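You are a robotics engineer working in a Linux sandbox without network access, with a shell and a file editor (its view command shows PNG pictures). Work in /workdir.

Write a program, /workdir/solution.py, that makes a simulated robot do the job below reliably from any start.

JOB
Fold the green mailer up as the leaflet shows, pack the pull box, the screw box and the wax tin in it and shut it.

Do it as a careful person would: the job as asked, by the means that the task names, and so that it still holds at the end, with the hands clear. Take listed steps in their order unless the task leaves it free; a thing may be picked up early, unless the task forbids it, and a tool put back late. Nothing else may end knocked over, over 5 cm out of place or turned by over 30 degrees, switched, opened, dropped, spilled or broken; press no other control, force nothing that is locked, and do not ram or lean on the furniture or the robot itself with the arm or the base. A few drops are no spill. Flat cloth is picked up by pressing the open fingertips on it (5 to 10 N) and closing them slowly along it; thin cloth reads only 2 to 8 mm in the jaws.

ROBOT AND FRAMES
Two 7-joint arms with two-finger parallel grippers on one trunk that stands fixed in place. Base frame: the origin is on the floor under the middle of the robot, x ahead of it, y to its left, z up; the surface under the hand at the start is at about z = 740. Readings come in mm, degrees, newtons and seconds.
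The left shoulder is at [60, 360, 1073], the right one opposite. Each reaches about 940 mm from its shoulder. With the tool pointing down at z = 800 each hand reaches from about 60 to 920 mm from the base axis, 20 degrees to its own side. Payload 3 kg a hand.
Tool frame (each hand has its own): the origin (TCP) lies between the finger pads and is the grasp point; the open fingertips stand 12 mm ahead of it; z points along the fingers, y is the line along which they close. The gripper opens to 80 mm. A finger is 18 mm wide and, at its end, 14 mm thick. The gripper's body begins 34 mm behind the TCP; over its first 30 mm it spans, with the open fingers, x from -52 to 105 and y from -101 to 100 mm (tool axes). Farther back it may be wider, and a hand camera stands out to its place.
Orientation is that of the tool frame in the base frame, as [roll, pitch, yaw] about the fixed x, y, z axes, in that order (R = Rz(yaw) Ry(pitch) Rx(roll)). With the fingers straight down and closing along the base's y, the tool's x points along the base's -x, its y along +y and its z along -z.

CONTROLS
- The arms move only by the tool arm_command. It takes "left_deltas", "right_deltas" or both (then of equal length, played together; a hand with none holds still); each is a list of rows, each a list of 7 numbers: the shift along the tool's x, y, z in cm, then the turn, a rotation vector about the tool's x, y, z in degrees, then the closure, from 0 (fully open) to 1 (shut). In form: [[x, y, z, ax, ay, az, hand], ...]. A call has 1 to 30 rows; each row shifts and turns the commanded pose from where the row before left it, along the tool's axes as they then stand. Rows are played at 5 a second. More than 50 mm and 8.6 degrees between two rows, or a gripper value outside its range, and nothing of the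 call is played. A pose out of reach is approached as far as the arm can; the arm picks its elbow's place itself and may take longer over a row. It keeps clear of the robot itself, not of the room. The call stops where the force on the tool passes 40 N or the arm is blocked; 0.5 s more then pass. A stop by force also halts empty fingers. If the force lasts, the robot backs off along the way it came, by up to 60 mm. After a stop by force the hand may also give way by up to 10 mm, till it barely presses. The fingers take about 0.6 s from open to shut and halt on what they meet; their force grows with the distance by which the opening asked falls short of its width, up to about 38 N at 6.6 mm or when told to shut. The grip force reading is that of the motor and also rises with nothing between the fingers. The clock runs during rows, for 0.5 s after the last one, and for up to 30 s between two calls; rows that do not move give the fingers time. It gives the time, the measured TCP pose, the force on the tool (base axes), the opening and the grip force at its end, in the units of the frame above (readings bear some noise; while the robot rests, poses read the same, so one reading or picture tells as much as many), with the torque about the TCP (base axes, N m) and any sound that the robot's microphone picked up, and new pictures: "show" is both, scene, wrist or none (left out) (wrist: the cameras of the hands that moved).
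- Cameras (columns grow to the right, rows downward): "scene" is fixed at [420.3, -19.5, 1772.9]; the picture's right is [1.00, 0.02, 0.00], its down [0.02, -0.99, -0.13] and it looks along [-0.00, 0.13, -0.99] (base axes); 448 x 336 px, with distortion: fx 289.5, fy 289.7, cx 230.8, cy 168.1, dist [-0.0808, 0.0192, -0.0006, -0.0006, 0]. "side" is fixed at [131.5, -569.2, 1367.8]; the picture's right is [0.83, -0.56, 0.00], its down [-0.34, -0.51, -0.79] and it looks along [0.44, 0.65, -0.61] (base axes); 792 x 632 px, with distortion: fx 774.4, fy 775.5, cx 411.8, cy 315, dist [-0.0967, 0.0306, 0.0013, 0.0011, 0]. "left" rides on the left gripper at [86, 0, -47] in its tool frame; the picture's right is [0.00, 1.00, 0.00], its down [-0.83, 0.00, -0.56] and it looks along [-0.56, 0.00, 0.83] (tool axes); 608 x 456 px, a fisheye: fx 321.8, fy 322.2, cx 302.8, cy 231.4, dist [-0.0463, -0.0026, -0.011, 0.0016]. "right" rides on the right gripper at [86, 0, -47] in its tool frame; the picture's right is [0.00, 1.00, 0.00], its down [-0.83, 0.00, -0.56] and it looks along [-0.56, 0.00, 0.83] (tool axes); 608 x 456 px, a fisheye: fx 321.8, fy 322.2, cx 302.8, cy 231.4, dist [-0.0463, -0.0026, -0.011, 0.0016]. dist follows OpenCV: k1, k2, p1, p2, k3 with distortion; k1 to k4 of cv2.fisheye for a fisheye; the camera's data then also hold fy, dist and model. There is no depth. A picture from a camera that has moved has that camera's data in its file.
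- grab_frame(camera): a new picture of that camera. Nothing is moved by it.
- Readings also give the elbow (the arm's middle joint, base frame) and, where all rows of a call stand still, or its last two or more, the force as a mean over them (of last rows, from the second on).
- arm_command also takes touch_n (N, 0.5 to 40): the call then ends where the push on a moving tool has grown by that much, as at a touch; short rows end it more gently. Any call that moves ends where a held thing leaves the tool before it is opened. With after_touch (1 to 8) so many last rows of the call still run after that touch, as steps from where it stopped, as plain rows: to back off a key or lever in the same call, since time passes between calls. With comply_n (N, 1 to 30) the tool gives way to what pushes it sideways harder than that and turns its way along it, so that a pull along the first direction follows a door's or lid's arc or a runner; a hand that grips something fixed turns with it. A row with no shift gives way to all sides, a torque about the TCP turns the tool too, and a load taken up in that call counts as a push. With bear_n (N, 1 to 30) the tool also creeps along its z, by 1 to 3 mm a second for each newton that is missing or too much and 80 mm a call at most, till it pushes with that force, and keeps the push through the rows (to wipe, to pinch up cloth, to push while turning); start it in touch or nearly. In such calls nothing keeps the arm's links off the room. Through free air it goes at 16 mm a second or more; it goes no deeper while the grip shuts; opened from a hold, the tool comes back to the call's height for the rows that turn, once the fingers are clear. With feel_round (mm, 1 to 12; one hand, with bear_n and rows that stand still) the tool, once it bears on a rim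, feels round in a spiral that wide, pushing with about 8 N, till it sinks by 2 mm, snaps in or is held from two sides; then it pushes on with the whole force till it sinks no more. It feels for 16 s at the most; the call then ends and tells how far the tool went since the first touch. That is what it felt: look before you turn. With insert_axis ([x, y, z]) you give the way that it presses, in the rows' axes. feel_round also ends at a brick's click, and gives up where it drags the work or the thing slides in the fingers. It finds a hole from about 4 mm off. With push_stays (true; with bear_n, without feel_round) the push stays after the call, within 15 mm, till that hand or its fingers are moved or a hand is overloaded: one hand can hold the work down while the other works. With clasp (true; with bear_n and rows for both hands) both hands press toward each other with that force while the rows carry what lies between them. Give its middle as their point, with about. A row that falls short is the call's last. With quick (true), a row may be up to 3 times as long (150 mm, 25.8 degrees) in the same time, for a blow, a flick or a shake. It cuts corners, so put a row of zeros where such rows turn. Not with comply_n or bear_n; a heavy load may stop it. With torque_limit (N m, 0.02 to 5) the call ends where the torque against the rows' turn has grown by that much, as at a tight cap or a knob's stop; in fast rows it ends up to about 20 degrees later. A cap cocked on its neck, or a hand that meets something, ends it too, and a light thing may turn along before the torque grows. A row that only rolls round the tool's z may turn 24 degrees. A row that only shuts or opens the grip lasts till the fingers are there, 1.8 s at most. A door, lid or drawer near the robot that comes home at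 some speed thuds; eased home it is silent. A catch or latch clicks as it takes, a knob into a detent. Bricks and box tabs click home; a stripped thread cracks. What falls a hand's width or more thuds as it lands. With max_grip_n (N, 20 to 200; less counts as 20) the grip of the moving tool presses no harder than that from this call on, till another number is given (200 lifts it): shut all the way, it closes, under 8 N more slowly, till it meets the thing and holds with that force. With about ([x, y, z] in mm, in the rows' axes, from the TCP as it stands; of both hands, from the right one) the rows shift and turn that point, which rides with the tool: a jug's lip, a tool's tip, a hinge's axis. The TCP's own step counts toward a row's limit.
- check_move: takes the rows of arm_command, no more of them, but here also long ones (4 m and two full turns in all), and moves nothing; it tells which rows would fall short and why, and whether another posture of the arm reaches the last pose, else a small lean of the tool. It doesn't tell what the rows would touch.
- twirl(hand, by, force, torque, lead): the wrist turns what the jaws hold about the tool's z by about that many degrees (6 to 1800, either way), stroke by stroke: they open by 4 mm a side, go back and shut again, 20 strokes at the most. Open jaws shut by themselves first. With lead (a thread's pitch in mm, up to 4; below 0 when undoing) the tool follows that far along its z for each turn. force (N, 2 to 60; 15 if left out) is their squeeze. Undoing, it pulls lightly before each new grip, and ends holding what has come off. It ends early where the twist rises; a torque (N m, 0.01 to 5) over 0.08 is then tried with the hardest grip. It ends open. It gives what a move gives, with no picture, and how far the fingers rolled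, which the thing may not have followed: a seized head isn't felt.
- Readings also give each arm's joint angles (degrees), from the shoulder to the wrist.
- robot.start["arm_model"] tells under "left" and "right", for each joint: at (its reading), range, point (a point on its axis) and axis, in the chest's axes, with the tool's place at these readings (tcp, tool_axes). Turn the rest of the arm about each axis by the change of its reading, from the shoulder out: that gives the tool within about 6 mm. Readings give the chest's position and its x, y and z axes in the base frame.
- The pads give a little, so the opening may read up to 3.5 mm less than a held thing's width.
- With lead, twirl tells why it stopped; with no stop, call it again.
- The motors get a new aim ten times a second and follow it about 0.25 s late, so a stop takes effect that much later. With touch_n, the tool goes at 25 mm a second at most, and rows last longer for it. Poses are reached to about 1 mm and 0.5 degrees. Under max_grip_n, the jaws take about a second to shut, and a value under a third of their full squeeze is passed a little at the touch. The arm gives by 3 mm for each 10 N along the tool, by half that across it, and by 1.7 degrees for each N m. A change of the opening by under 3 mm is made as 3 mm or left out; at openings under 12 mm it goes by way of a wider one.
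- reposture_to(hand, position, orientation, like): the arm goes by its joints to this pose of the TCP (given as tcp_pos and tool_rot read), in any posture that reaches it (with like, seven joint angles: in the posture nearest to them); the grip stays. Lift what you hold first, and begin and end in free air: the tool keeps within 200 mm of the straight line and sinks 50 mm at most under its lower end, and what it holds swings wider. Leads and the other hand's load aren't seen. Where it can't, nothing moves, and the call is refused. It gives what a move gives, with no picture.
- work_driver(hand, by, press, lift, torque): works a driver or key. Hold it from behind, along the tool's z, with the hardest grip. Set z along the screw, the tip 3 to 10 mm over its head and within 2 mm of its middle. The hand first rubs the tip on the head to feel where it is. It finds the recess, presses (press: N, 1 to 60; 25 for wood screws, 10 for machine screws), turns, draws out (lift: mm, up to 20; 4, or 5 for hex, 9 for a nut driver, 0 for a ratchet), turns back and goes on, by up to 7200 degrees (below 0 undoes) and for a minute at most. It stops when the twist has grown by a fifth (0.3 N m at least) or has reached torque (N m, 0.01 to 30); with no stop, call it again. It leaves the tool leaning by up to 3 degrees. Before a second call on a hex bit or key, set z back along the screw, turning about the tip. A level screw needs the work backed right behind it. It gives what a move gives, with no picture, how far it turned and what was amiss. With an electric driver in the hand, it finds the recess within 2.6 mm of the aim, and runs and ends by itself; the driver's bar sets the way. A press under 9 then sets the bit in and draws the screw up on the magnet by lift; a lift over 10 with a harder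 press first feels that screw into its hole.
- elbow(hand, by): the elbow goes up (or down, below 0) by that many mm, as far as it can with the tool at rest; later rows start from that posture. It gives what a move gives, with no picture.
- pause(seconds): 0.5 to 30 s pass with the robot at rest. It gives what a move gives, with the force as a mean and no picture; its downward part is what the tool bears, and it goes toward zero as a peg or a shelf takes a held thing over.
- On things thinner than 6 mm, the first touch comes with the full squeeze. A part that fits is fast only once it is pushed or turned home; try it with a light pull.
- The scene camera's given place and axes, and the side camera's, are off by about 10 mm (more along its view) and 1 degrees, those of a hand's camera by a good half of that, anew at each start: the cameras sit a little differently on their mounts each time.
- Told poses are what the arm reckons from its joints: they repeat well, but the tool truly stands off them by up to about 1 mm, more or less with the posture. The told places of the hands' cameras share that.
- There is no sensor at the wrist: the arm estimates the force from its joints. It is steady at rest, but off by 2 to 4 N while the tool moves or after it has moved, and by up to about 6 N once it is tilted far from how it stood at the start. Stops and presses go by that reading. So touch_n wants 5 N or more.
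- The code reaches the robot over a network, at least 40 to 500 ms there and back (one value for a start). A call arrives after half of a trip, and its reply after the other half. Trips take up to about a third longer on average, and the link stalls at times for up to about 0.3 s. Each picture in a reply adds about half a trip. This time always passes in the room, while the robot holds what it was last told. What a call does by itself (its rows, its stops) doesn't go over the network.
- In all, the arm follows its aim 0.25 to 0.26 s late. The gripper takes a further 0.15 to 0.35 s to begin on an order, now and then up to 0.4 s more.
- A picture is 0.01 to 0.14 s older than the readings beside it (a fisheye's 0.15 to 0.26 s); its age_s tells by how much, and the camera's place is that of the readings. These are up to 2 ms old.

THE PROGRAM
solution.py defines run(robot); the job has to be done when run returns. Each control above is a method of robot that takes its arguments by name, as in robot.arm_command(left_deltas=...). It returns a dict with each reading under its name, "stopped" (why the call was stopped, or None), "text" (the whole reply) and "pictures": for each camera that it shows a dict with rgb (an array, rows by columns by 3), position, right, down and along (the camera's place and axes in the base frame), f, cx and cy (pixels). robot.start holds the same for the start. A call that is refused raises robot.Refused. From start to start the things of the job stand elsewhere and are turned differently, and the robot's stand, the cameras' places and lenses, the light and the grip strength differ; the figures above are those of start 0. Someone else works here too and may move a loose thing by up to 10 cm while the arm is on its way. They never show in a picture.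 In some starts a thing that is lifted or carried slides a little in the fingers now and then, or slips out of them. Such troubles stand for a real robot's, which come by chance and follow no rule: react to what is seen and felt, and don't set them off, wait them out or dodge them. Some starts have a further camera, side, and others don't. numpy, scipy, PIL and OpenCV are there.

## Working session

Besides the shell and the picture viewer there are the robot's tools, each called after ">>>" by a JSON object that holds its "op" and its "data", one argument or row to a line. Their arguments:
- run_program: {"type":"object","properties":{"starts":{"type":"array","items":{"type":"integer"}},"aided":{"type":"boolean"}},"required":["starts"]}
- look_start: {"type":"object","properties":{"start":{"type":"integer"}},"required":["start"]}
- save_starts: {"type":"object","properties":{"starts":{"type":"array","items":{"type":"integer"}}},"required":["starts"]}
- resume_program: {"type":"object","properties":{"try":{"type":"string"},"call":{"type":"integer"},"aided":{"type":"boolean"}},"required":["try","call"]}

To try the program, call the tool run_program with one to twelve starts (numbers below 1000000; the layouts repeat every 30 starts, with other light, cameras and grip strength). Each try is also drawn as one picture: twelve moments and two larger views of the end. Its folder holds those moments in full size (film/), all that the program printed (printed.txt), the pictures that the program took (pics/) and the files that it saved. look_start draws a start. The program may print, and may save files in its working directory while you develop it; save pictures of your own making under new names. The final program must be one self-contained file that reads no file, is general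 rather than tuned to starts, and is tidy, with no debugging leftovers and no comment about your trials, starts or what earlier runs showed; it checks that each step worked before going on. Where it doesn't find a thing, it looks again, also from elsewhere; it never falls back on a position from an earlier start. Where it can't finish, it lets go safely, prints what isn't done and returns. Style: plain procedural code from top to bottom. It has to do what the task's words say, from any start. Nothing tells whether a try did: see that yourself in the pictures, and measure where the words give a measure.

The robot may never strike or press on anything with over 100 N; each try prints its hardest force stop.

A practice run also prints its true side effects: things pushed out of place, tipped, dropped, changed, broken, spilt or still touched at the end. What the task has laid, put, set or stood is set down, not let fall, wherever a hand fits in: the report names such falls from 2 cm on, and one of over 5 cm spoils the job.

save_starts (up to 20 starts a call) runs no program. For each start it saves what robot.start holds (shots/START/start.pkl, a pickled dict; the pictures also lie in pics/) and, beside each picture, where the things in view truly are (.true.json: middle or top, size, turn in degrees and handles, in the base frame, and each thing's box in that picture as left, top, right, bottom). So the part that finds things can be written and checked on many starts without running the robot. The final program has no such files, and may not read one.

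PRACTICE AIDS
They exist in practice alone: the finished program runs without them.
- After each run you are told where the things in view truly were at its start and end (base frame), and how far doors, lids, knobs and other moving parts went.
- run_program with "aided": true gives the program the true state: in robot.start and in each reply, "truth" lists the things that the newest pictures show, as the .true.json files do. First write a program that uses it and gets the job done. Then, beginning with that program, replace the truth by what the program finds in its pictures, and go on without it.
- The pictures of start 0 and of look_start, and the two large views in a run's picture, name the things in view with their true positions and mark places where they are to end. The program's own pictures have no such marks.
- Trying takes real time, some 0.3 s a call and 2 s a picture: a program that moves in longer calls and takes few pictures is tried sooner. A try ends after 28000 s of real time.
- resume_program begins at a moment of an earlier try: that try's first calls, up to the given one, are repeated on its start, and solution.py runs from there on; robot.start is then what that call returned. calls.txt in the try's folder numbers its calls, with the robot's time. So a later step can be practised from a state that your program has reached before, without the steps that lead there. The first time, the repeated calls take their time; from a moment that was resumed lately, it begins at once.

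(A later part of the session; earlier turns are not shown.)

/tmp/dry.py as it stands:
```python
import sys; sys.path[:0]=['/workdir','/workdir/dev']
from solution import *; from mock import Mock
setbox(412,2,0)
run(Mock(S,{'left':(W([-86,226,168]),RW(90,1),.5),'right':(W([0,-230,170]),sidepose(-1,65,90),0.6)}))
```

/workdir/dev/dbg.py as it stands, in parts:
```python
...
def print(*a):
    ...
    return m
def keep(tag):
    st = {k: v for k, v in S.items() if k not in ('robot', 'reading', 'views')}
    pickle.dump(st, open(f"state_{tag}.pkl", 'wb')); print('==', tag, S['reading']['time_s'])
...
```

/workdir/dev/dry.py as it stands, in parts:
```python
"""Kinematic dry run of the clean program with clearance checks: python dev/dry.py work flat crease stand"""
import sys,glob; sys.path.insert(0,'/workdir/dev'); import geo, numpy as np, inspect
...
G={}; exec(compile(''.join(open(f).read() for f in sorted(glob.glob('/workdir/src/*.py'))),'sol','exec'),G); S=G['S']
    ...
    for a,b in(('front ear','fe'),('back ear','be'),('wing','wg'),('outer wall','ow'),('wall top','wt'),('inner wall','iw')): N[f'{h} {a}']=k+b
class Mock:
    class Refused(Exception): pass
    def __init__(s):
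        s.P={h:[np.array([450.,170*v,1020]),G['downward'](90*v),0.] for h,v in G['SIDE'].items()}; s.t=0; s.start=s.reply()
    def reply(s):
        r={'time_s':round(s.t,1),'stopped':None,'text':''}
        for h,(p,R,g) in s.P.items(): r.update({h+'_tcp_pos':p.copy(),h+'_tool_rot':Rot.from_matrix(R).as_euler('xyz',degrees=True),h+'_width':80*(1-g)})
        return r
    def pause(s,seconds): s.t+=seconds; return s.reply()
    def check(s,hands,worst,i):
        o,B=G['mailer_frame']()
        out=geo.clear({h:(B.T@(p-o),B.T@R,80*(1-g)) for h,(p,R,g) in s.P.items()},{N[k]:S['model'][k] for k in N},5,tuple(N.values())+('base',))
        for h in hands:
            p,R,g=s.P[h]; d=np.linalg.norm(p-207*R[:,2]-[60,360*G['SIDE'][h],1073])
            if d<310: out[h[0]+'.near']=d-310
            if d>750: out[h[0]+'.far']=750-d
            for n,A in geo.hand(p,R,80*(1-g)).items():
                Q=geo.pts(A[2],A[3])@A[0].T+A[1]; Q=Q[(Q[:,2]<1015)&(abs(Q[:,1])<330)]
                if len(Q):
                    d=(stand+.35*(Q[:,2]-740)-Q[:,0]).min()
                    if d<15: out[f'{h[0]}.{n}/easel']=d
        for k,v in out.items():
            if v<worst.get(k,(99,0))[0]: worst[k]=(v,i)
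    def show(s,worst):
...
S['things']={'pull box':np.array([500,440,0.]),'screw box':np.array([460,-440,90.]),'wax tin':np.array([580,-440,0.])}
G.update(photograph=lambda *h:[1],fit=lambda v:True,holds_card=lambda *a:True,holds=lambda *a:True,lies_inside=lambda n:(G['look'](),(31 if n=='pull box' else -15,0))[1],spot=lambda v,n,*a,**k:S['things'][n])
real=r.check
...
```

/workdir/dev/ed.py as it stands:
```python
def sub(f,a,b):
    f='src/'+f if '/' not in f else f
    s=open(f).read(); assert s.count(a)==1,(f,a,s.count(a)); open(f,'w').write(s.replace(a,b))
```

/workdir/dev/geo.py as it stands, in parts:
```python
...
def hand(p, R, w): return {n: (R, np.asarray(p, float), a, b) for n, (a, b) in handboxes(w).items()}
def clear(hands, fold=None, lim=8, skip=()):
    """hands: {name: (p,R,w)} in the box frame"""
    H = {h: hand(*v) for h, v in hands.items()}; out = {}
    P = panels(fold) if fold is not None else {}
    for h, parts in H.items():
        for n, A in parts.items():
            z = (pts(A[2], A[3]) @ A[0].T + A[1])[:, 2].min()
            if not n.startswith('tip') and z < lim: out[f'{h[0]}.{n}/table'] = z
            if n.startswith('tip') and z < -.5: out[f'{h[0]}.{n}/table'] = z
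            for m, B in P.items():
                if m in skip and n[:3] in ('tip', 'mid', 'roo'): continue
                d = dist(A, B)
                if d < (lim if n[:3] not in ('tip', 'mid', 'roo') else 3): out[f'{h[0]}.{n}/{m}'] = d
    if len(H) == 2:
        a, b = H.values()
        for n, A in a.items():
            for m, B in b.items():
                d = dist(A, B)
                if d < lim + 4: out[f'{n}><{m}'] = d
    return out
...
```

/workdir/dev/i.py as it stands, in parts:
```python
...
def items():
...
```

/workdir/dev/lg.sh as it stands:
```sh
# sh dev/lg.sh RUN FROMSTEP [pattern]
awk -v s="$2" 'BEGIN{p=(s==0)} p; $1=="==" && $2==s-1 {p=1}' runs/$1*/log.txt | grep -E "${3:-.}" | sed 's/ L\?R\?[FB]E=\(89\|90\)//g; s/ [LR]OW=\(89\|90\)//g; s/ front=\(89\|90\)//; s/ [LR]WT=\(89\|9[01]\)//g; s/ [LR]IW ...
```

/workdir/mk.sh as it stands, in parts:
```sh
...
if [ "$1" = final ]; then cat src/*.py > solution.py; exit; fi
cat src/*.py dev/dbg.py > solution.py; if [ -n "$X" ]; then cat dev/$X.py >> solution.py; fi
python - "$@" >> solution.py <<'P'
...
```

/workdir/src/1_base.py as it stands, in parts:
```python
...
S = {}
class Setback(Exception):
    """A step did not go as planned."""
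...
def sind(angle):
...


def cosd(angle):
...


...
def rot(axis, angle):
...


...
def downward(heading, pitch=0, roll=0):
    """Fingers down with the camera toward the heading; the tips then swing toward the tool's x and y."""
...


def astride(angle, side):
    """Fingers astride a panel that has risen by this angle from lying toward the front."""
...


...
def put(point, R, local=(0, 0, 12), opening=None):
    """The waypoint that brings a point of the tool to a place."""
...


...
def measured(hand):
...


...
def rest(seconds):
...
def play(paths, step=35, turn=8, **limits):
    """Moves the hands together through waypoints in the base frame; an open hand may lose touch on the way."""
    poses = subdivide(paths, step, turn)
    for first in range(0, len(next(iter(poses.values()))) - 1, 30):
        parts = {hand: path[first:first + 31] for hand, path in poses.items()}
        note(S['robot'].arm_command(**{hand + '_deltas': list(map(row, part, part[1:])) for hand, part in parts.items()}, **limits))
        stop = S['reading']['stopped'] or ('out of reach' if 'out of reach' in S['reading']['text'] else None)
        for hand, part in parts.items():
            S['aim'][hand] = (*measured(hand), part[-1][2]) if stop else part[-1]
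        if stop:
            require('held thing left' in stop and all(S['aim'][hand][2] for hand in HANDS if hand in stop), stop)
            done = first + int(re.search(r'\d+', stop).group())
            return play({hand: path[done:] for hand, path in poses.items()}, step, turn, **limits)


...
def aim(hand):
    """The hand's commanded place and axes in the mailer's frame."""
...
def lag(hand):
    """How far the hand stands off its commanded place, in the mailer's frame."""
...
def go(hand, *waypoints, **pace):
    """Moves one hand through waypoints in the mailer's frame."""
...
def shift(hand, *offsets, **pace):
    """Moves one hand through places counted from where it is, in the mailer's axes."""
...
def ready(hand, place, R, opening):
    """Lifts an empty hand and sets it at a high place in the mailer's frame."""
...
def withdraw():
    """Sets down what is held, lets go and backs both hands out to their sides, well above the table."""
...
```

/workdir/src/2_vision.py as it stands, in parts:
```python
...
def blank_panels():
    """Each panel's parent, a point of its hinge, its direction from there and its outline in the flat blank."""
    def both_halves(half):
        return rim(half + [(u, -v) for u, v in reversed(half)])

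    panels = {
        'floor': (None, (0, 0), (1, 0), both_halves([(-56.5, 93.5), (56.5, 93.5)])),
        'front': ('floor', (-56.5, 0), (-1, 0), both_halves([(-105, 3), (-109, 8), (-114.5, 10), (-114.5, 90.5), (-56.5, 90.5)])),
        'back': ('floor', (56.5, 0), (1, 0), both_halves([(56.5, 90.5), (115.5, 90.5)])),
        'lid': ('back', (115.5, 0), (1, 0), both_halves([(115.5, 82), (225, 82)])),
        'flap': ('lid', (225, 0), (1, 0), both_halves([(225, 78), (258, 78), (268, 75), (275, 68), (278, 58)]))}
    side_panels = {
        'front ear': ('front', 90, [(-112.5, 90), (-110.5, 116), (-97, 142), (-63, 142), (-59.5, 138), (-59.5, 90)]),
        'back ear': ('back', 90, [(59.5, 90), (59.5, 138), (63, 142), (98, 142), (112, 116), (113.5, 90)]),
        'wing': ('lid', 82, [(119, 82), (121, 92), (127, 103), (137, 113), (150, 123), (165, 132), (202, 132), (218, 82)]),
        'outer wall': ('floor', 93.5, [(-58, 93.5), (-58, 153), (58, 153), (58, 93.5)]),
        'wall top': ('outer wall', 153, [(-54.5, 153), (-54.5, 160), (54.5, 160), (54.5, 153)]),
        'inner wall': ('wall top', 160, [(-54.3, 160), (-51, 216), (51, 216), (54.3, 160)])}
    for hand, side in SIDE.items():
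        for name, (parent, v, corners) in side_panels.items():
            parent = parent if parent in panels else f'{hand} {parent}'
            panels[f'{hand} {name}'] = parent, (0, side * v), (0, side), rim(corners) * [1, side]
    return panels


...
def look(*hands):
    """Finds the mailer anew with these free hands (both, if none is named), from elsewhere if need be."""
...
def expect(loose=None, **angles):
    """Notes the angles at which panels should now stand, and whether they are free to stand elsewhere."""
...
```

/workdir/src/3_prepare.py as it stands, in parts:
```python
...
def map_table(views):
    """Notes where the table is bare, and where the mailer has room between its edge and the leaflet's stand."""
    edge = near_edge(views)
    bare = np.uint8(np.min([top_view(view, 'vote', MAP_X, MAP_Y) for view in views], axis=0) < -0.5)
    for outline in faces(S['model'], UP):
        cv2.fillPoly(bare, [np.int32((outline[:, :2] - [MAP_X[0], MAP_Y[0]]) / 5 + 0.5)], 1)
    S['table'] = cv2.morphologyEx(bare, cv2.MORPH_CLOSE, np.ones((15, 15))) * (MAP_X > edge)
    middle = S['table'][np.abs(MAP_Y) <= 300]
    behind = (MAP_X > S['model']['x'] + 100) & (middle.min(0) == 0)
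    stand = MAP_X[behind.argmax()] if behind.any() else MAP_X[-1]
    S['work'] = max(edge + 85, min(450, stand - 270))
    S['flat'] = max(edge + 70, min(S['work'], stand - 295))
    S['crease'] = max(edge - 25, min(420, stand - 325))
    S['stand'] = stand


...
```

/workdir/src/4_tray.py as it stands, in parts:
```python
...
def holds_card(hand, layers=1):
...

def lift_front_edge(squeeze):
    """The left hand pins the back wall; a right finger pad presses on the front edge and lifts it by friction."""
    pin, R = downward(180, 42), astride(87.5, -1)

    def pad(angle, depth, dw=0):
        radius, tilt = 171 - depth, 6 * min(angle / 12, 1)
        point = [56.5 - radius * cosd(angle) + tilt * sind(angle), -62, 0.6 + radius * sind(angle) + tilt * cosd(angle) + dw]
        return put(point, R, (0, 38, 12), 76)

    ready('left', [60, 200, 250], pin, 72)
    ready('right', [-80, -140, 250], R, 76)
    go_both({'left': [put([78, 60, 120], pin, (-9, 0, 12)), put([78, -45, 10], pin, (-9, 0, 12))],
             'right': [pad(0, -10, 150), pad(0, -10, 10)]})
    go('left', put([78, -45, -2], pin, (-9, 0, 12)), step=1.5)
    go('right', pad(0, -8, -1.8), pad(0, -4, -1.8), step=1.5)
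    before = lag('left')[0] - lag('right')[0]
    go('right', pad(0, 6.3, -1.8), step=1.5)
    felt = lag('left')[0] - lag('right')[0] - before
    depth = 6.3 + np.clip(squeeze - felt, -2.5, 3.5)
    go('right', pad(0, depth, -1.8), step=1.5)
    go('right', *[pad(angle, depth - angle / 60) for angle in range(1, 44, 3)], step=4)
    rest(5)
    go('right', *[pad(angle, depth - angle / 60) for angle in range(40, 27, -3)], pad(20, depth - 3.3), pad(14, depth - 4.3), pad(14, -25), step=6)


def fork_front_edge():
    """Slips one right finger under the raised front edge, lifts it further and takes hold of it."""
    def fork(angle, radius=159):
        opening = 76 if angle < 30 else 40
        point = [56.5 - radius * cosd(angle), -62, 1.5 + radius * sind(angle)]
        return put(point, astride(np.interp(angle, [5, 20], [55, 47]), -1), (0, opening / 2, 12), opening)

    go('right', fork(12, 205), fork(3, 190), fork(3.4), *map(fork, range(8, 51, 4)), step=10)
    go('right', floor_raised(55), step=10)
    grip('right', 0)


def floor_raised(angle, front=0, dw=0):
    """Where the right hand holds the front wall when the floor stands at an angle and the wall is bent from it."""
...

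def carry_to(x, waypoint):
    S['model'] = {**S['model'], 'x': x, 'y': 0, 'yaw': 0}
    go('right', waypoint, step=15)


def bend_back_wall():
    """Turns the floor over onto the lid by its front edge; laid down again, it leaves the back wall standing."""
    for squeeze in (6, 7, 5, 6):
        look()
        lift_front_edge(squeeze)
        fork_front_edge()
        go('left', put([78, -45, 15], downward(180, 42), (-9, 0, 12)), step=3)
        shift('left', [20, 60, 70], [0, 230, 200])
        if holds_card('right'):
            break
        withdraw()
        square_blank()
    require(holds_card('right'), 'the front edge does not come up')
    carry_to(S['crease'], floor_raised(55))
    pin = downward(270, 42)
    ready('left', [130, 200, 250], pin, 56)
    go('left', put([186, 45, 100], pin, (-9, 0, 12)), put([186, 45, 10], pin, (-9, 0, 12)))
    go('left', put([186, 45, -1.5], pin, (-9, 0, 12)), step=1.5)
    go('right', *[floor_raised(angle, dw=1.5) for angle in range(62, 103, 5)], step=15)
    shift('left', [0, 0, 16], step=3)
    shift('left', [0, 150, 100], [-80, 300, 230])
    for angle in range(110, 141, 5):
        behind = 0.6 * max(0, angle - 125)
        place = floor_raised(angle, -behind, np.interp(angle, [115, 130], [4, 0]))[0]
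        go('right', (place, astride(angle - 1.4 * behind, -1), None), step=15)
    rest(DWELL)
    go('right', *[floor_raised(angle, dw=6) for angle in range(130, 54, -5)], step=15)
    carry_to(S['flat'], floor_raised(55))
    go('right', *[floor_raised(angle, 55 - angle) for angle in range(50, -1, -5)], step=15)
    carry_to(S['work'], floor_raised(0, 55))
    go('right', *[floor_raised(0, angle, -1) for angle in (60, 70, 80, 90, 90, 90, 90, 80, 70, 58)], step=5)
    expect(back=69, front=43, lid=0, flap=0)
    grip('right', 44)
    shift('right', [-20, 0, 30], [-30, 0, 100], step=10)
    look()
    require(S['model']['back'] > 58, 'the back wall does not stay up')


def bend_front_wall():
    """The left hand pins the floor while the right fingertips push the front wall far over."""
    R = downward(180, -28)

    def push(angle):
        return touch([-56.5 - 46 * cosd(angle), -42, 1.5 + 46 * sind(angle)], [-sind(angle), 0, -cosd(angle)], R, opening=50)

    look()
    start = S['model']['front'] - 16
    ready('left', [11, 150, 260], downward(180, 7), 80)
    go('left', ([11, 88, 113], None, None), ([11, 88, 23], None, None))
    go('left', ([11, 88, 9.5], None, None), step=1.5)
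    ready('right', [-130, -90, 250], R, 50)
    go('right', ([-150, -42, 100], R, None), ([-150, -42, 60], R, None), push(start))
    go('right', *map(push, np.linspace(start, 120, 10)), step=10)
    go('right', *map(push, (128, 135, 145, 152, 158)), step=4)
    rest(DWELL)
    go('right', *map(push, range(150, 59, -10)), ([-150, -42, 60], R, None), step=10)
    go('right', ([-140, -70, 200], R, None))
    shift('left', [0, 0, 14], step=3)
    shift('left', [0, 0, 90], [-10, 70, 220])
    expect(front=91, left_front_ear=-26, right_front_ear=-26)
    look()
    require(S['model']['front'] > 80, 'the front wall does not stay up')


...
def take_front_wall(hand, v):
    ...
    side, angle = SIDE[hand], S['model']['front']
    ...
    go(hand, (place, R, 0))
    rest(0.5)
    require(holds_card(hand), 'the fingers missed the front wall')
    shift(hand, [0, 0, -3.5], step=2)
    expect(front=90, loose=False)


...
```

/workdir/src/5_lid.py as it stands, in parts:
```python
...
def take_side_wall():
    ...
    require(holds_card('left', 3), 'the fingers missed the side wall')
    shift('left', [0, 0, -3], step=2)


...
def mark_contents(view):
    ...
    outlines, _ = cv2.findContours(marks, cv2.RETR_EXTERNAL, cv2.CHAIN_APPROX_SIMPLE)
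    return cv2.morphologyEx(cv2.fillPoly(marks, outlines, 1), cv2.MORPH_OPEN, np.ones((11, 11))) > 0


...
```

```bash
cd /workdir && python - <<'P'
s=open('dev/dry.py').read()
s=s.replace("""        for k,v in out.items():
            if v<worst""","""        A={h:arm(h,*s.P[h][:2]) for h in s.P}
        for h,oh in (('left','right'),('right','left')):
            p,R,g=s.P[oh]
            if np.linalg.norm(A[h][:,None]-p,axis=-1).min()>350: continue
            Q=np.vstack([geo.pts(B[2],B[3])[::3]@B[0].T+B[1] for n,B in geo.hand(p,R,80*(1-g)).items()])
            d=np.linalg.norm(A[h][:,None]-Q,axis=-1).min()-65
            if d<LIM: out[f'{h[0]}.forearm><hand']=d
        d=np.linalg.norm(A['left'][:,None]-A['right'],axis=-1).min()-130
        if d<LIM: out['forearms']=d
        for k,v in out.items():
            if v<worst""")
s=s.replace("class Mock:","""LIM=35
def arm(h,p,R):
    sh=np.array([60,360*G['SIDE'][h],1073.]); F=p-207*R[:,2]; E=sh+[0,0,300]
    for _ in range(5):
        n=E-F; n-=R[:,2]*(n@R[:,2]); W=F+88*n/np.linalg.norm(n); a=W-sh; d=min(np.linalg.norm(a),715); a/=np.linalg.norm(a)
        u=np.array([0,0,1.])-a*a[2]; u/=np.linalg.norm(u); x=(d*d+327**2-393**2)/2/d; E=sh+a*x+u*np.sqrt(max(327**2-x*x,0))
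    return np.linspace(W,E,25)
class Mock:""")
s=s.replace("lies_inside=lambda n:(G['look'](),(31 if n=='pull box' else -15,0))[1],","mark_contents=lambda v:np.zeros((167,109),bool),require=lambda *a:None,")
open('dev/dry.py','w').write(s)
P
time python dev/dry.py 500 500 420 890 3 4;  python dev/dry.py 450 440 410 735 3 4
```

```text
lift_front_edge 783 l.far=-38@10
lift_front_edge 785 l.far=-40@7 l.tip-/table=-2@7 l.tip+/table=-2@7
lift_front_edge 786 l.tip-/table=-2@1 l.tip+/table=-2@1 r.tip+/table=-2@7
lift_front_edge 788 l.tip-/table=-2@1 l.tip+/table=-2@1 r.tip+/table=-2@1 cam><body=7@6
lift_front_edge 791 l.tip-/table=-2@1 l.tip+/table=-2@1 r.tip+/table=-2@1 cam><body=4@2
lift_front_edge 792 cam><body=-13@19 l.tip-/table=-2@1 l.tip+/table=-2@1 l.forearm><hand=34@29
lift_front_edge 792 cam><body=-6@1 cam><tip-=-4@13 l.tip-/table=-2@1 l.tip+/table=-2@1 cam><mid-=2@13
lift_front_edge 794 cam><body=-11@11 l.tip-/table=-2@1 l.tip+/table=-2@1 cam><mid-=2@3 cam><tip-=2@1
fork_front_edge 804 l.tip-/table=-2@1 l.tip+/table=-2@1
fork_front_edge 804 l.tip-/table=-2@1 l.tip+/table=-2@1
fork_front_edge 805 l.tip-/table=-2@0 l.tip+/table=-2@0
fork_front_edge 806 l.tip-/table=-2@0 l.tip+/table=-2@0
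bend_back_wall 826 l.far=-39@1
bend_back_wall 827 l.far=-21@1
bend_back_wall 837 l.tip+/table=-2@7 l.tip-/table=-2@7
bend_back_wall 838 l.tip+/table=-2@1 l.tip-/table=-2@1
== raise the back wall 131
bend_front_wall 869 l.tip-/table=-4@8 l.tip+/table=-4@8 l.block/Lbe=4@8 l.block/BW=4@8
bend_front_wall 870 l.tip-/table=-4@s1 l.tip+/table=-4@s1 l.block/Lbe=4@s1 l.block/BW=4@s1
bend_front_wall 870 l.tip-/table=-4@0 l.tip+/table=-4@0 l.block/Lbe=4@0 l.block/BW=4@0
bend_front_wall 871 l.tip-/table=-4@1 l.tip+/table=-4@1 l.block/Lbe=4@1 l.block/BW=4@1
bend_front_wall 872 l.tip-/table=-4@1 l.tip+/table=-4@1 l.block/Lbe=4@1 l.block/BW=4@1
bend_front_wall 873 l.tip-/table=-4@1 l.tip+/table=-4@1 l.block/Lbe=4@1 l.block/BW=4@1
bend_front_wall 875 l.tip-/table=-4@1 l.tip+/table=-4@1 l.block/Lbe=4@1 l.block/BW=4@1
bend_front_wall 876 l.tip-/table=-4@1 l.tip+/table=-4@1 l.block/Lbe=4@1 l.block/BW=4@1
== raise the front wall 187
lift_front_edge 785 l.tip-/table=-2@7 l.tip+/table=-2@7
lift_front_edge 786 l.tip-/table=-2@1 l.tip+/table=-2@1 r.tip+/table=-2@7
lift_front_edge 788 l.tip-/table=-2@1 l.tip+/table=-2@1 r.tip+/table=-2@1 cam><body=7@6
lift_front_edge 791 l.tip-/table=-2@1 l.tip+/table=-2@1 r.tip+/table=-2@1 cam><body=4@2
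lift_front_edge 792 cam><body=-13@19 l.tip-/table=-2@1 l.tip+/table=-2@1
lift_front_edge 792 cam><body=-6@1 cam><tip-=-4@13 l.tip-/table=-2@1 l.tip+/table=-2@1 cam><mid-=2@13
lift_front_edge 794 cam><body=-11@11 l.tip-/table=-2@1 l.tip+/table=-2@1 cam><mid-=2@3 cam><tip-=2@1
fork_front_edge 804 l.tip-/table=-2@1 l.tip+/table=-2@1
fork_front_edge 804 l.tip-/table=-2@1 l.tip+/table=-2@1
fork_front_edge 805 l.tip-/table=-2@0 l.tip+/table=-2@0
fork_front_edge 806 l.tip-/table=-2@0 l.tip+/table=-2@0
bend_back_wall 837 l.tip+/table=-2@7 l.tip-/table=-2@7
bend_back_wall 838 l.tip+/table=-2@1 l.tip-/table=-2@1
== raise the back wall 129
bend_front_wall 869 l.tip-/table=-4@8 l.tip+/table=-4@8 l.block/Lbe=4@8 l.block/BW=4@8
bend_front_wall 870 l.tip-/table=-4@s1 l.tip+/table=-4@s1 l.block/Lbe=4@s1 l.block/BW=4@s1
bend_front_wall 870 l.tip-/table=-4@0 l.tip+/table=-4@0 l.block/Lbe=4@0 l.block/BW=4@0
bend_front_wall 871 l.tip-/table=-4@1 l.tip+/table=-4@1 l.block/Lbe=4@1 l.block/BW=4@1
bend_front_wall 872 l.tip-/table=-4@1 l.tip+/table=-4@1 l.block/Lbe=4@1 l.block/BW=4@1
bend_front_wall 873 l.tip-/table=-4@1 l.tip+/table=-4@1 l.block/Lbe=4@1 l.block/BW=4@1
bend_front_wall 875 l.tip-/table=-4@1 l.tip+/table=-4@1 l.block/Lbe=4@1 l.block/BW=4@1
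bend_front_wall 876 l.tip-/table=-4@1 l.tip+/table=-4@1 l.block/Lbe=4@1 l.block/BW=4@1
== raise the front wall 185
real	0m4.052s
user	0m4.078s
sys	0m0.137s
```

```bash
cd /workdir && sed -i 's/if d < lim + 4: out/if d < HH: out/; s/^def clear(/HH = 24\ndef clear(/' dev/geo.py && sed -i "s/        for k,v in out.items():/        out={k:v for k,v in out.items() if not ('tip' in k and 'table' in k)}\n        for k,v in out.items():/" dev/dry.py && cat > /tmp/e.py <<'P'
import sys; sys.path.insert(0,'dev')
from ed import sub
sub('3_prepare.py',"""    S['work'] = max(edge + 85, min(450, stand - 270))
    S['flat'] = max(edge + 70, min(S['work'], stand - 295))
""","""    S['work'] = max(edge + 80, min(450, stand - 270))
    S['flat'] = max(edge + 30, min(450, stand - 295))
""")
s=open('src/4_tray.py').read()
a=s.index('def lift_front_edge'); b=s.index('def fork_front_edge')
s=s[:a]+'''def pin_back_wall(w, v=-20):
    """Where the left fingertips bear on the flat back wall; the one in line with the right hand bears more."""
    return put([78, v, w], rot([1, 0, 0], 0.8) @ downward(180, 42), (-9, 0, 12), 80)


def lift_front_edge(squeeze):
    """A right finger pad presses on the front edge and lifts it by friction, until it keeps a bend."""
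    def pad(angle, depth, dw=0):
        radius, tilt = 171 - depth, 6 * min(angle / 12, 1)
        point = [56.5 - radius * cosd(angle) + tilt * sind(angle), -64, 0.6 + radius * sind(angle) + tilt * cosd(angle) + dw]
        return put(point, astride(87.5, -1), (0, 38, 12), 76)

    go('right', pad(0, -10, 150), pad(0, -10, 10))
    go('right', pad(0, -8, -1.8), pad(0, -4, -1.8), step=1.5)
    before = lag('left')[0] - lag('right')[0]
    go('right', pad(0, 6.3, -1.8), step=1.5)
    felt = lag('left')[0] - lag('right')[0] - before
    depth = 6.3 + np.clip(squeeze - felt, -2.5, 3.5)
    go('right', pad(0, depth, -1.8), step=1.5)
    go('right', *[pad(angle, depth - angle / 60) for angle in range(1, 44, 3)], step=4)
    rest(5)
    go('right', *[pad(angle, depth - angle / 60) for angle in range(40, 27, -3)], pad(20, depth - 3.3), pad(14, depth - 4.3), pad(14, -25), step=6)


'''+s[b:]
a=s.index('def bend_back_wall'); b=s.index("    carry_to(S['crease']")
s=s[:a]+'''def take_front_edge():
    """Gets hold of the front edge of the flat blank with the right hand, while the left one pins the back wall."""
    for squeeze in (6.5, 7.5, 5.5, 6.5):
        look()
        ready('left', [60, 200, 250], *pin_back_wall(0)[1:])
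        ready('right', [-170, -140, 250], astride(87.5, -1), 76)
        go('left', pin_back_wall(120, 60), pin_back_wall(30))
        go('left', pin_back_wall(10), pin_back_wall(-4), step=2)
        if S['model']['back'] < 11:
            lift_front_edge(squeeze)
        else:
            go('right', ([-190, -62, 100], None, None))
        fork_front_edge()
        go('left', pin_back_wall(15), step=3)
        shift('left', [20, 60, 70], [0, 230, 200])
        if holds_card('right'):
            return expect(floor=0, loose=False)
        expect(floor=6, back=6)
        withdraw()
    raise Setback('the front edge does not come up')


def bend_back_wall():
    """Turns the floor over onto the lid by its front edge; laid down again, it leaves the back wall standing."""
    take_front_edge()
'''+s[b:]
open('src/4_tray.py','w').write(s)
sub('2_vision.py',"'floor': (None, (0, 0), (1, 0),","'floor': (None, (56.5, 0), (-1, 0),")
P
python /tmp/e.py; python dev/dry.py 495 450 420 890 3 14 | cut -c1-170
```

```text
lift_front_edge 784 cam><body=18@7
lift_front_edge 785 cam><body=15@10
lift_front_edge 787 cam><body=9@6
lift_front_edge 790 cam><body=8@2
lift_front_edge 791 cam><body=7@29 cam><root-=21@29 stalk2><body=21@23
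lift_front_edge 791 cam><body=7@1 cam><tip-=19@13 cam><mid-=19@13 cam><root-=19@13 l.forearm><hand=31@13
lift_front_edge 793 cam><body=7@5 cam><tip-=19@1 cam><mid-=19@1 cam><root-=19@5 stalk2><body=22@11
== raise the back wall 128
bend_front_wall 880 l.block/Lbe=4@8 l.block/BW=4@8
bend_front_wall 881 l.block/Lbe=4@s1 l.block/BW=4@s1
bend_front_wall 881 l.block/Lbe=4@0 l.block/BW=4@0
bend_front_wall 882 l.block/Lbe=4@1 l.block/BW=4@1 cam><body=19@8
bend_front_wall 883 l.block/Lbe=4@1 l.block/BW=4@1 cam><body=15@9 stalk2><body=23@9
bend_front_wall 884 l.block/Lbe=4@1 l.block/BW=4@1 body><mid+=11@9 body><tip+=11@9 body><block=12@9
bend_front_wall 886 l.block/Lbe=4@1 l.block/BW=4@1 body><tip+=12@1 body><block=13@1 cam><body=15@1
bend_front_wall 887 l.block/Lbe=4@1 l.block/BW=4@1
== raise the front wall 184
fold_ears 933 body><block=22@24
fold_ears 939 l.body/Lbe=-3@12 l.body/Lwg=-1@12
fold_ears 942 body><block=17@12 l.forearm><hand=22@12
fold_ears 944 l.forearm><hand=30@1
latch_side 993 l.block/Lbe=4@1
latch_side 994 l.block/Lbe=-2@5 l.body/Lfe=4@5 wrist><block=7@9
latch_side 993 l.block/Lbe=4@1
latch_side 994 l.block/Lbe=-4@5 l.body/Lfe=2@5 wrist><block=16@21
latch_side 993 l.block/Lbe=4@1
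latch_side 994 l.block/Lbe=-5@7 l.body/Lfe=1@7 wrist><block=7@11
latch_side 993 l.block/Lbe=4@1
latch_side 994 l.block/Lbe=-6@7 l.body/Lfe=-0@7 wrist><block=7@11
latch_side 998 l.block/Lbe=3@0
latch_side 999 l.block/Lbe=-7@11 l.body/Lfe=-2@11 wrist><block=12@3
roll_side 1027 body><tip+=19@1
== fold the left side 362
fold_ears 933 block><body=22@24
fold_ears 939 r.body/Rbe=-4@12 r.body/Rwg=-1@12
fold_ears 942 r.block/Rwg=3@12 block><body=17@12 r.forearm><hand=22@12
fold_ears 944 r.forearm><hand=30@1
raise_side 963 l.body/LID=-19@5 l.wrist/TF=-7@5 l.body/Lwg=-3@3
raise_side 964 l.body/LID=-19@7 l.wrist/TF=-7@1 l.body/Lwg=-3@11
latch_side 994 r.body/Rfe=4@5 r.body/Rbe=4@5
latch_side 994 r.body/Rfe=2@5 r.body/Rbe=2@5
latch_side 994 r.body/Rfe=1@7 r.body/Rbe=1@7
latch_side 994 r.body/Rfe=-0@7 r.body/Rbe=0@7
latch_side 999 r.body/Rfe=-2@11 r.body/Rbe=-1@11
== fold the right side 533
fold_wing 1059 r.block/Rwg=-5@23 r.body/TF=-1@23
fold_wing 1061 r.block/Rwg=-4@1
== fold the right wing 592
fold_wing 1059 l.block/Lwg=-5@23 l.body/TF=-1@23
fold_wing 1061 l.block/Lwg=-4@1
== fold the left wing 651
fold_flap 1107 r.body/TF=-15@9 r.body/LID=2@21
fold_flap 1109 r.body/TF=-4@9
fold_flap 1110 r.body/TF=-4@0
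== fold the flap 711
lay_across 1163 l.body/LID=4@8
lay_across 1164 l.body/LID=4@0
== pack the pull box 740
slide_to_back 1204 l.body/Rwg=-10@4 l.body/Lwg=-10@4
slide_to_back 1205 l.body/Rwg=-18@1 l.body/Lwg=-18@3 l.block/LID=-4@4 l.body/LID=2@4
slide_to_back 1206 l.body/Lwg=-11@1 l.body/Rwg=-11@1 l.block/LID=-1@1
== slide it to the back 763
lay_in_front 1177 r.body/Lwt=5@9
lay_in_front 1178 r.body/Lwt=5@0
lay_in_front 1179 r.body/Lwt=5@0
== pack the screw box 796
== pack the wax tin 831
shut_lid 1235 r.far=-25@5
shut_lid 1236 r.far=-11@1
shut_lid 1242 l.far=-23@8 l.body/TF=-19@5 l.body/LID=-17@7 l.body/Lwg=-13@7 l.flange/TF=-6@8
shut_lid 1243 l.body/Lwg=-21@6 l.body/LID=-21@5 l.wrist/TF=-19@6 l.body/TF=-16@1 l.far=-16@1
shut_lid 1244 l.body/Lwg=-21@1 l.body/LID=-20@1 l.wrist/TF=-19@1 l.flange/TF=-12@1 l.flange/LID=-9@1
shut_lid 1246 l.body/Lwg=-21@1 l.body/LID=-20@1 l.wrist/TF=-19@1 l.flange/TF=-12@1 l.flange/LID=-9@1
shut_lid 1248 l.body/TF=-20@3 l.body/LID=-19@1 l.body/Lwg=-15@1 l.far=-9@1 l.stalk/TF=-4@1
== shut the lid 917
```

```bash
cd /workdir && sh dev/lg.sh 062_start9 10 "contents [0-9]|spot|Could|==" | cut -c1-200; python - <<'P'
import cv2,glob,numpy as np
fs=sorted(glob.glob('/workdir/runs/062_start9/m0*.png')); print(fs)
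cv2.imwrite('/tmp/m.png',np.hstack([cv2.copyMakeBorder(cv2.imread(f),2,2,2,2,0,value=(0,0,255)) for f in fs]))
P
```

```text
  spot v32 pull box [496.2 417.8 297. ] [0.91] | ([496.0, 419.0, 753.0], -63.0, 0)
  contents 5952 {'pull box': [8.0, 2.0, 16.0], 'screw box': [142.0, -444.0, 8.0], 'wax tin': [22.0, -439.0, 9.0]}
== 10 991.9
  contents 6003 {'pull box': [10.0, 2.0, 16.0], 'screw box': [145.0, -444.0, 8.0], 'wax tin': [25.0, -439.0, 9.0]}
  contents 5992 {'pull box': [29.0, 2.0, 16.0], 'screw box': [142.0, -443.0, 8.0], 'wax tin': [22.0, -439.0, 9.0]}
== 11 1022.3
  spot v40 screw box [ 620.  -440.8  270. ] [0.87] | ([620.0, -440.0, 748.0], -90.0, 0)
Could not pack the screw box: stopped in row 6 (right hand): the force on the tool changed by as much as was asked; the commanded pose now lies on the row's line, as far along as the tool got ['run:13
  spot v43 screw box [ 638.7 -503.1  269. ] [0.84] | ([638.0, -503.0, 748.0], -90.0, 0)
  spot v44 screw box [ 637.6 -504.   270. ] [0.87] | ([638.0, -503.0, 748.0], -90.0, 0)
  contents 8071 {'pull box': [30.0, 2.0, 16.0], 'screw box': [-13.0, 28.0, 11.0], 'wax tin': [21.0, -439.0, 9.0]}
== 12 1111.1
  spot v48 wax tin [ 500.2 -439.   261. ] [0.94] | ([500.0, -439.0, 749.0], -99.0, 0)
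  contents 7749 {'pull box': [30.0, 2.0, 16.0], 'screw box': [-14.0, 27.0, 11.0], 'wax tin': [29.0, -29.0, 39.0]}
== 13 1158.0
== 14 1266.3
['/workdir/runs/062_start9/m033.png', '/workdir/runs/062_start9/m036.png', '/workdir/runs/062_start9/m037.png', '/workdir/runs/062_start9/m045.png', '/workdir/runs/062_start9/m049.png']
```

View /tmp/m.png

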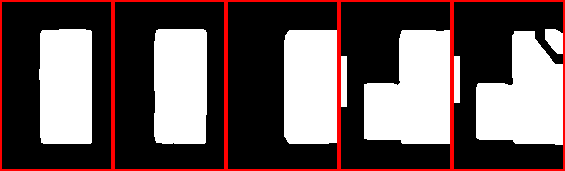

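```bash
cd /workdir && cat > /tmp/e.py <<'P'
import sys; sys.path.insert(0,'dev')
from ed import sub
sub('4_tray.py','def pin_back_wall(w, v=-20):','def pin_back_wall(w, v=-16):')
sub('4_tray.py',"""    ready('left', [11, 150, 260], downward(180, 7), 80)
    go('left', ([11, 88, 113], None, None), ([11, 88, 23], None, None))
    go('left', ([11, 88, 9.5], None, None), step=1.5)
""","""    ready('left', [11, 150, 260], downward(180, 7), 80)
    go('left', ([11, 98, 113], None, None), ([11, 98, 23], None, None))
    go('left', ([11, 98, 9.5], None, None), step=1.5)
""")
sub('4_tray.py',"46 * cosd(angle), -42,","46 * cosd(angle), -45,")
sub('4_tray.py',"([-150, -42, 100], R, None), ([-150, -42, 60], R, None), push(start)","([-150, -45, 100], R, None), ([-150, -45, 60], R, None), push(start)")
sub('4_tray.py',"([-150, -42, 60], R, None), step=10","([-150, -45, 60], R, None), step=10")
sub('4_tray.py','''def carry_to(x, waypoint):
    S['model'] = {**S['model'], 'x': x, 'y': 0, 'yaw': 0}
    go('right', waypoint, step=15)
''','''def carry_to(x, hand='right', step=15):
    """Slides the mailer, which this hand holds, until it lies square before the robot at this distance."""
    held = aim(hand)
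    S['model'] = {**S['model'], 'x': x, 'y': 0, 'yaw': 0}
    go(hand, (*held, None), step=step, turn=2)
''')
sub('4_tray.py',"carry_to(S['crease'], floor_raised(55))","carry_to(S['crease'])")
sub('4_tray.py',"    carry_to(S['flat'], floor_raised(55))\n","    carry_to(S['flat'])\n")
sub('4_tray.py',"carry_to(S['work'], floor_raised(0, 55))","carry_to(S['work'])")
sub('4_tray.py',"""the front wall')
    shift(hand, [0, 0, -3.5], step=2)
""","""the front wall')
    carry_to(S['work'], hand, 4)
    shift(hand, [0, 0, -3.5], step=2)
""")
sub('5_lid.py',"""    shift('left', [0, 0, -3], step=2)
""","""    carry_to(S['work'], 'left', 4)
    shift('left', [0, 0, -3], step=2)
""")
sub('5_lid.py',"np.ones((11, 11))) > 0","np.ones((11, 11)), borderValue=0) > 0")
sub('1_base.py',"""            S['aim'][hand] = (*measured(hand), part[-1][2]) if stop else part[-1]
""","""            give = 4 + 0.35 * np.linalg.norm(S['reading'][hand + '_force'])
            astray = np.linalg.norm(measured(hand)[0] - part[-1][0]) > give
            S['aim'][hand] = (*measured(hand), part[-1][2]) if stop or astray else part[-1]
""")
s=open('dev/dbg.py').read()
s=s.replace("def keep(tag):","""_play = play
def play(paths, *a, **k):
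    want = {h: next((w[0] for w in reversed(p) if w[0] is not None), S['aim'][h][0]) for h, p in paths.items()}
    _play(paths, *a, **k)
    for h in paths:
        d = np.linalg.norm(measured(h)[0] - want[h]); F = np.linalg.norm(S['reading'][h + '_force'])
        if d > 3 + 0.35 * F: print(f"  TEXT astray {S['reading']['time_s']} {h} {d:.1f} F{F:.0f}")
def keep(tag):""")
open('dev/dbg.py','w').write(s)
P
python /tmp/e.py; python dev/dry.py 495 450 420 890 3 4 | cut -c1-150; sh mk.sh 0 14 3
```

```text
Traceback (most recent call last):
  File "/workdir/dev/dry.py", line 73, in <module>
    f(*a); print('==',t,round(r.t))
    ~^^^^
  File "sol", line 847, in bend_back_wall
  File "sol", line 828, in take_front_edge
  File "sol", line 203, in ready
  File "sol", line 191, in swing
  File "sol", line 179, in grip
  File "sol", line 134, in play
KeyError: 'right_force'
```

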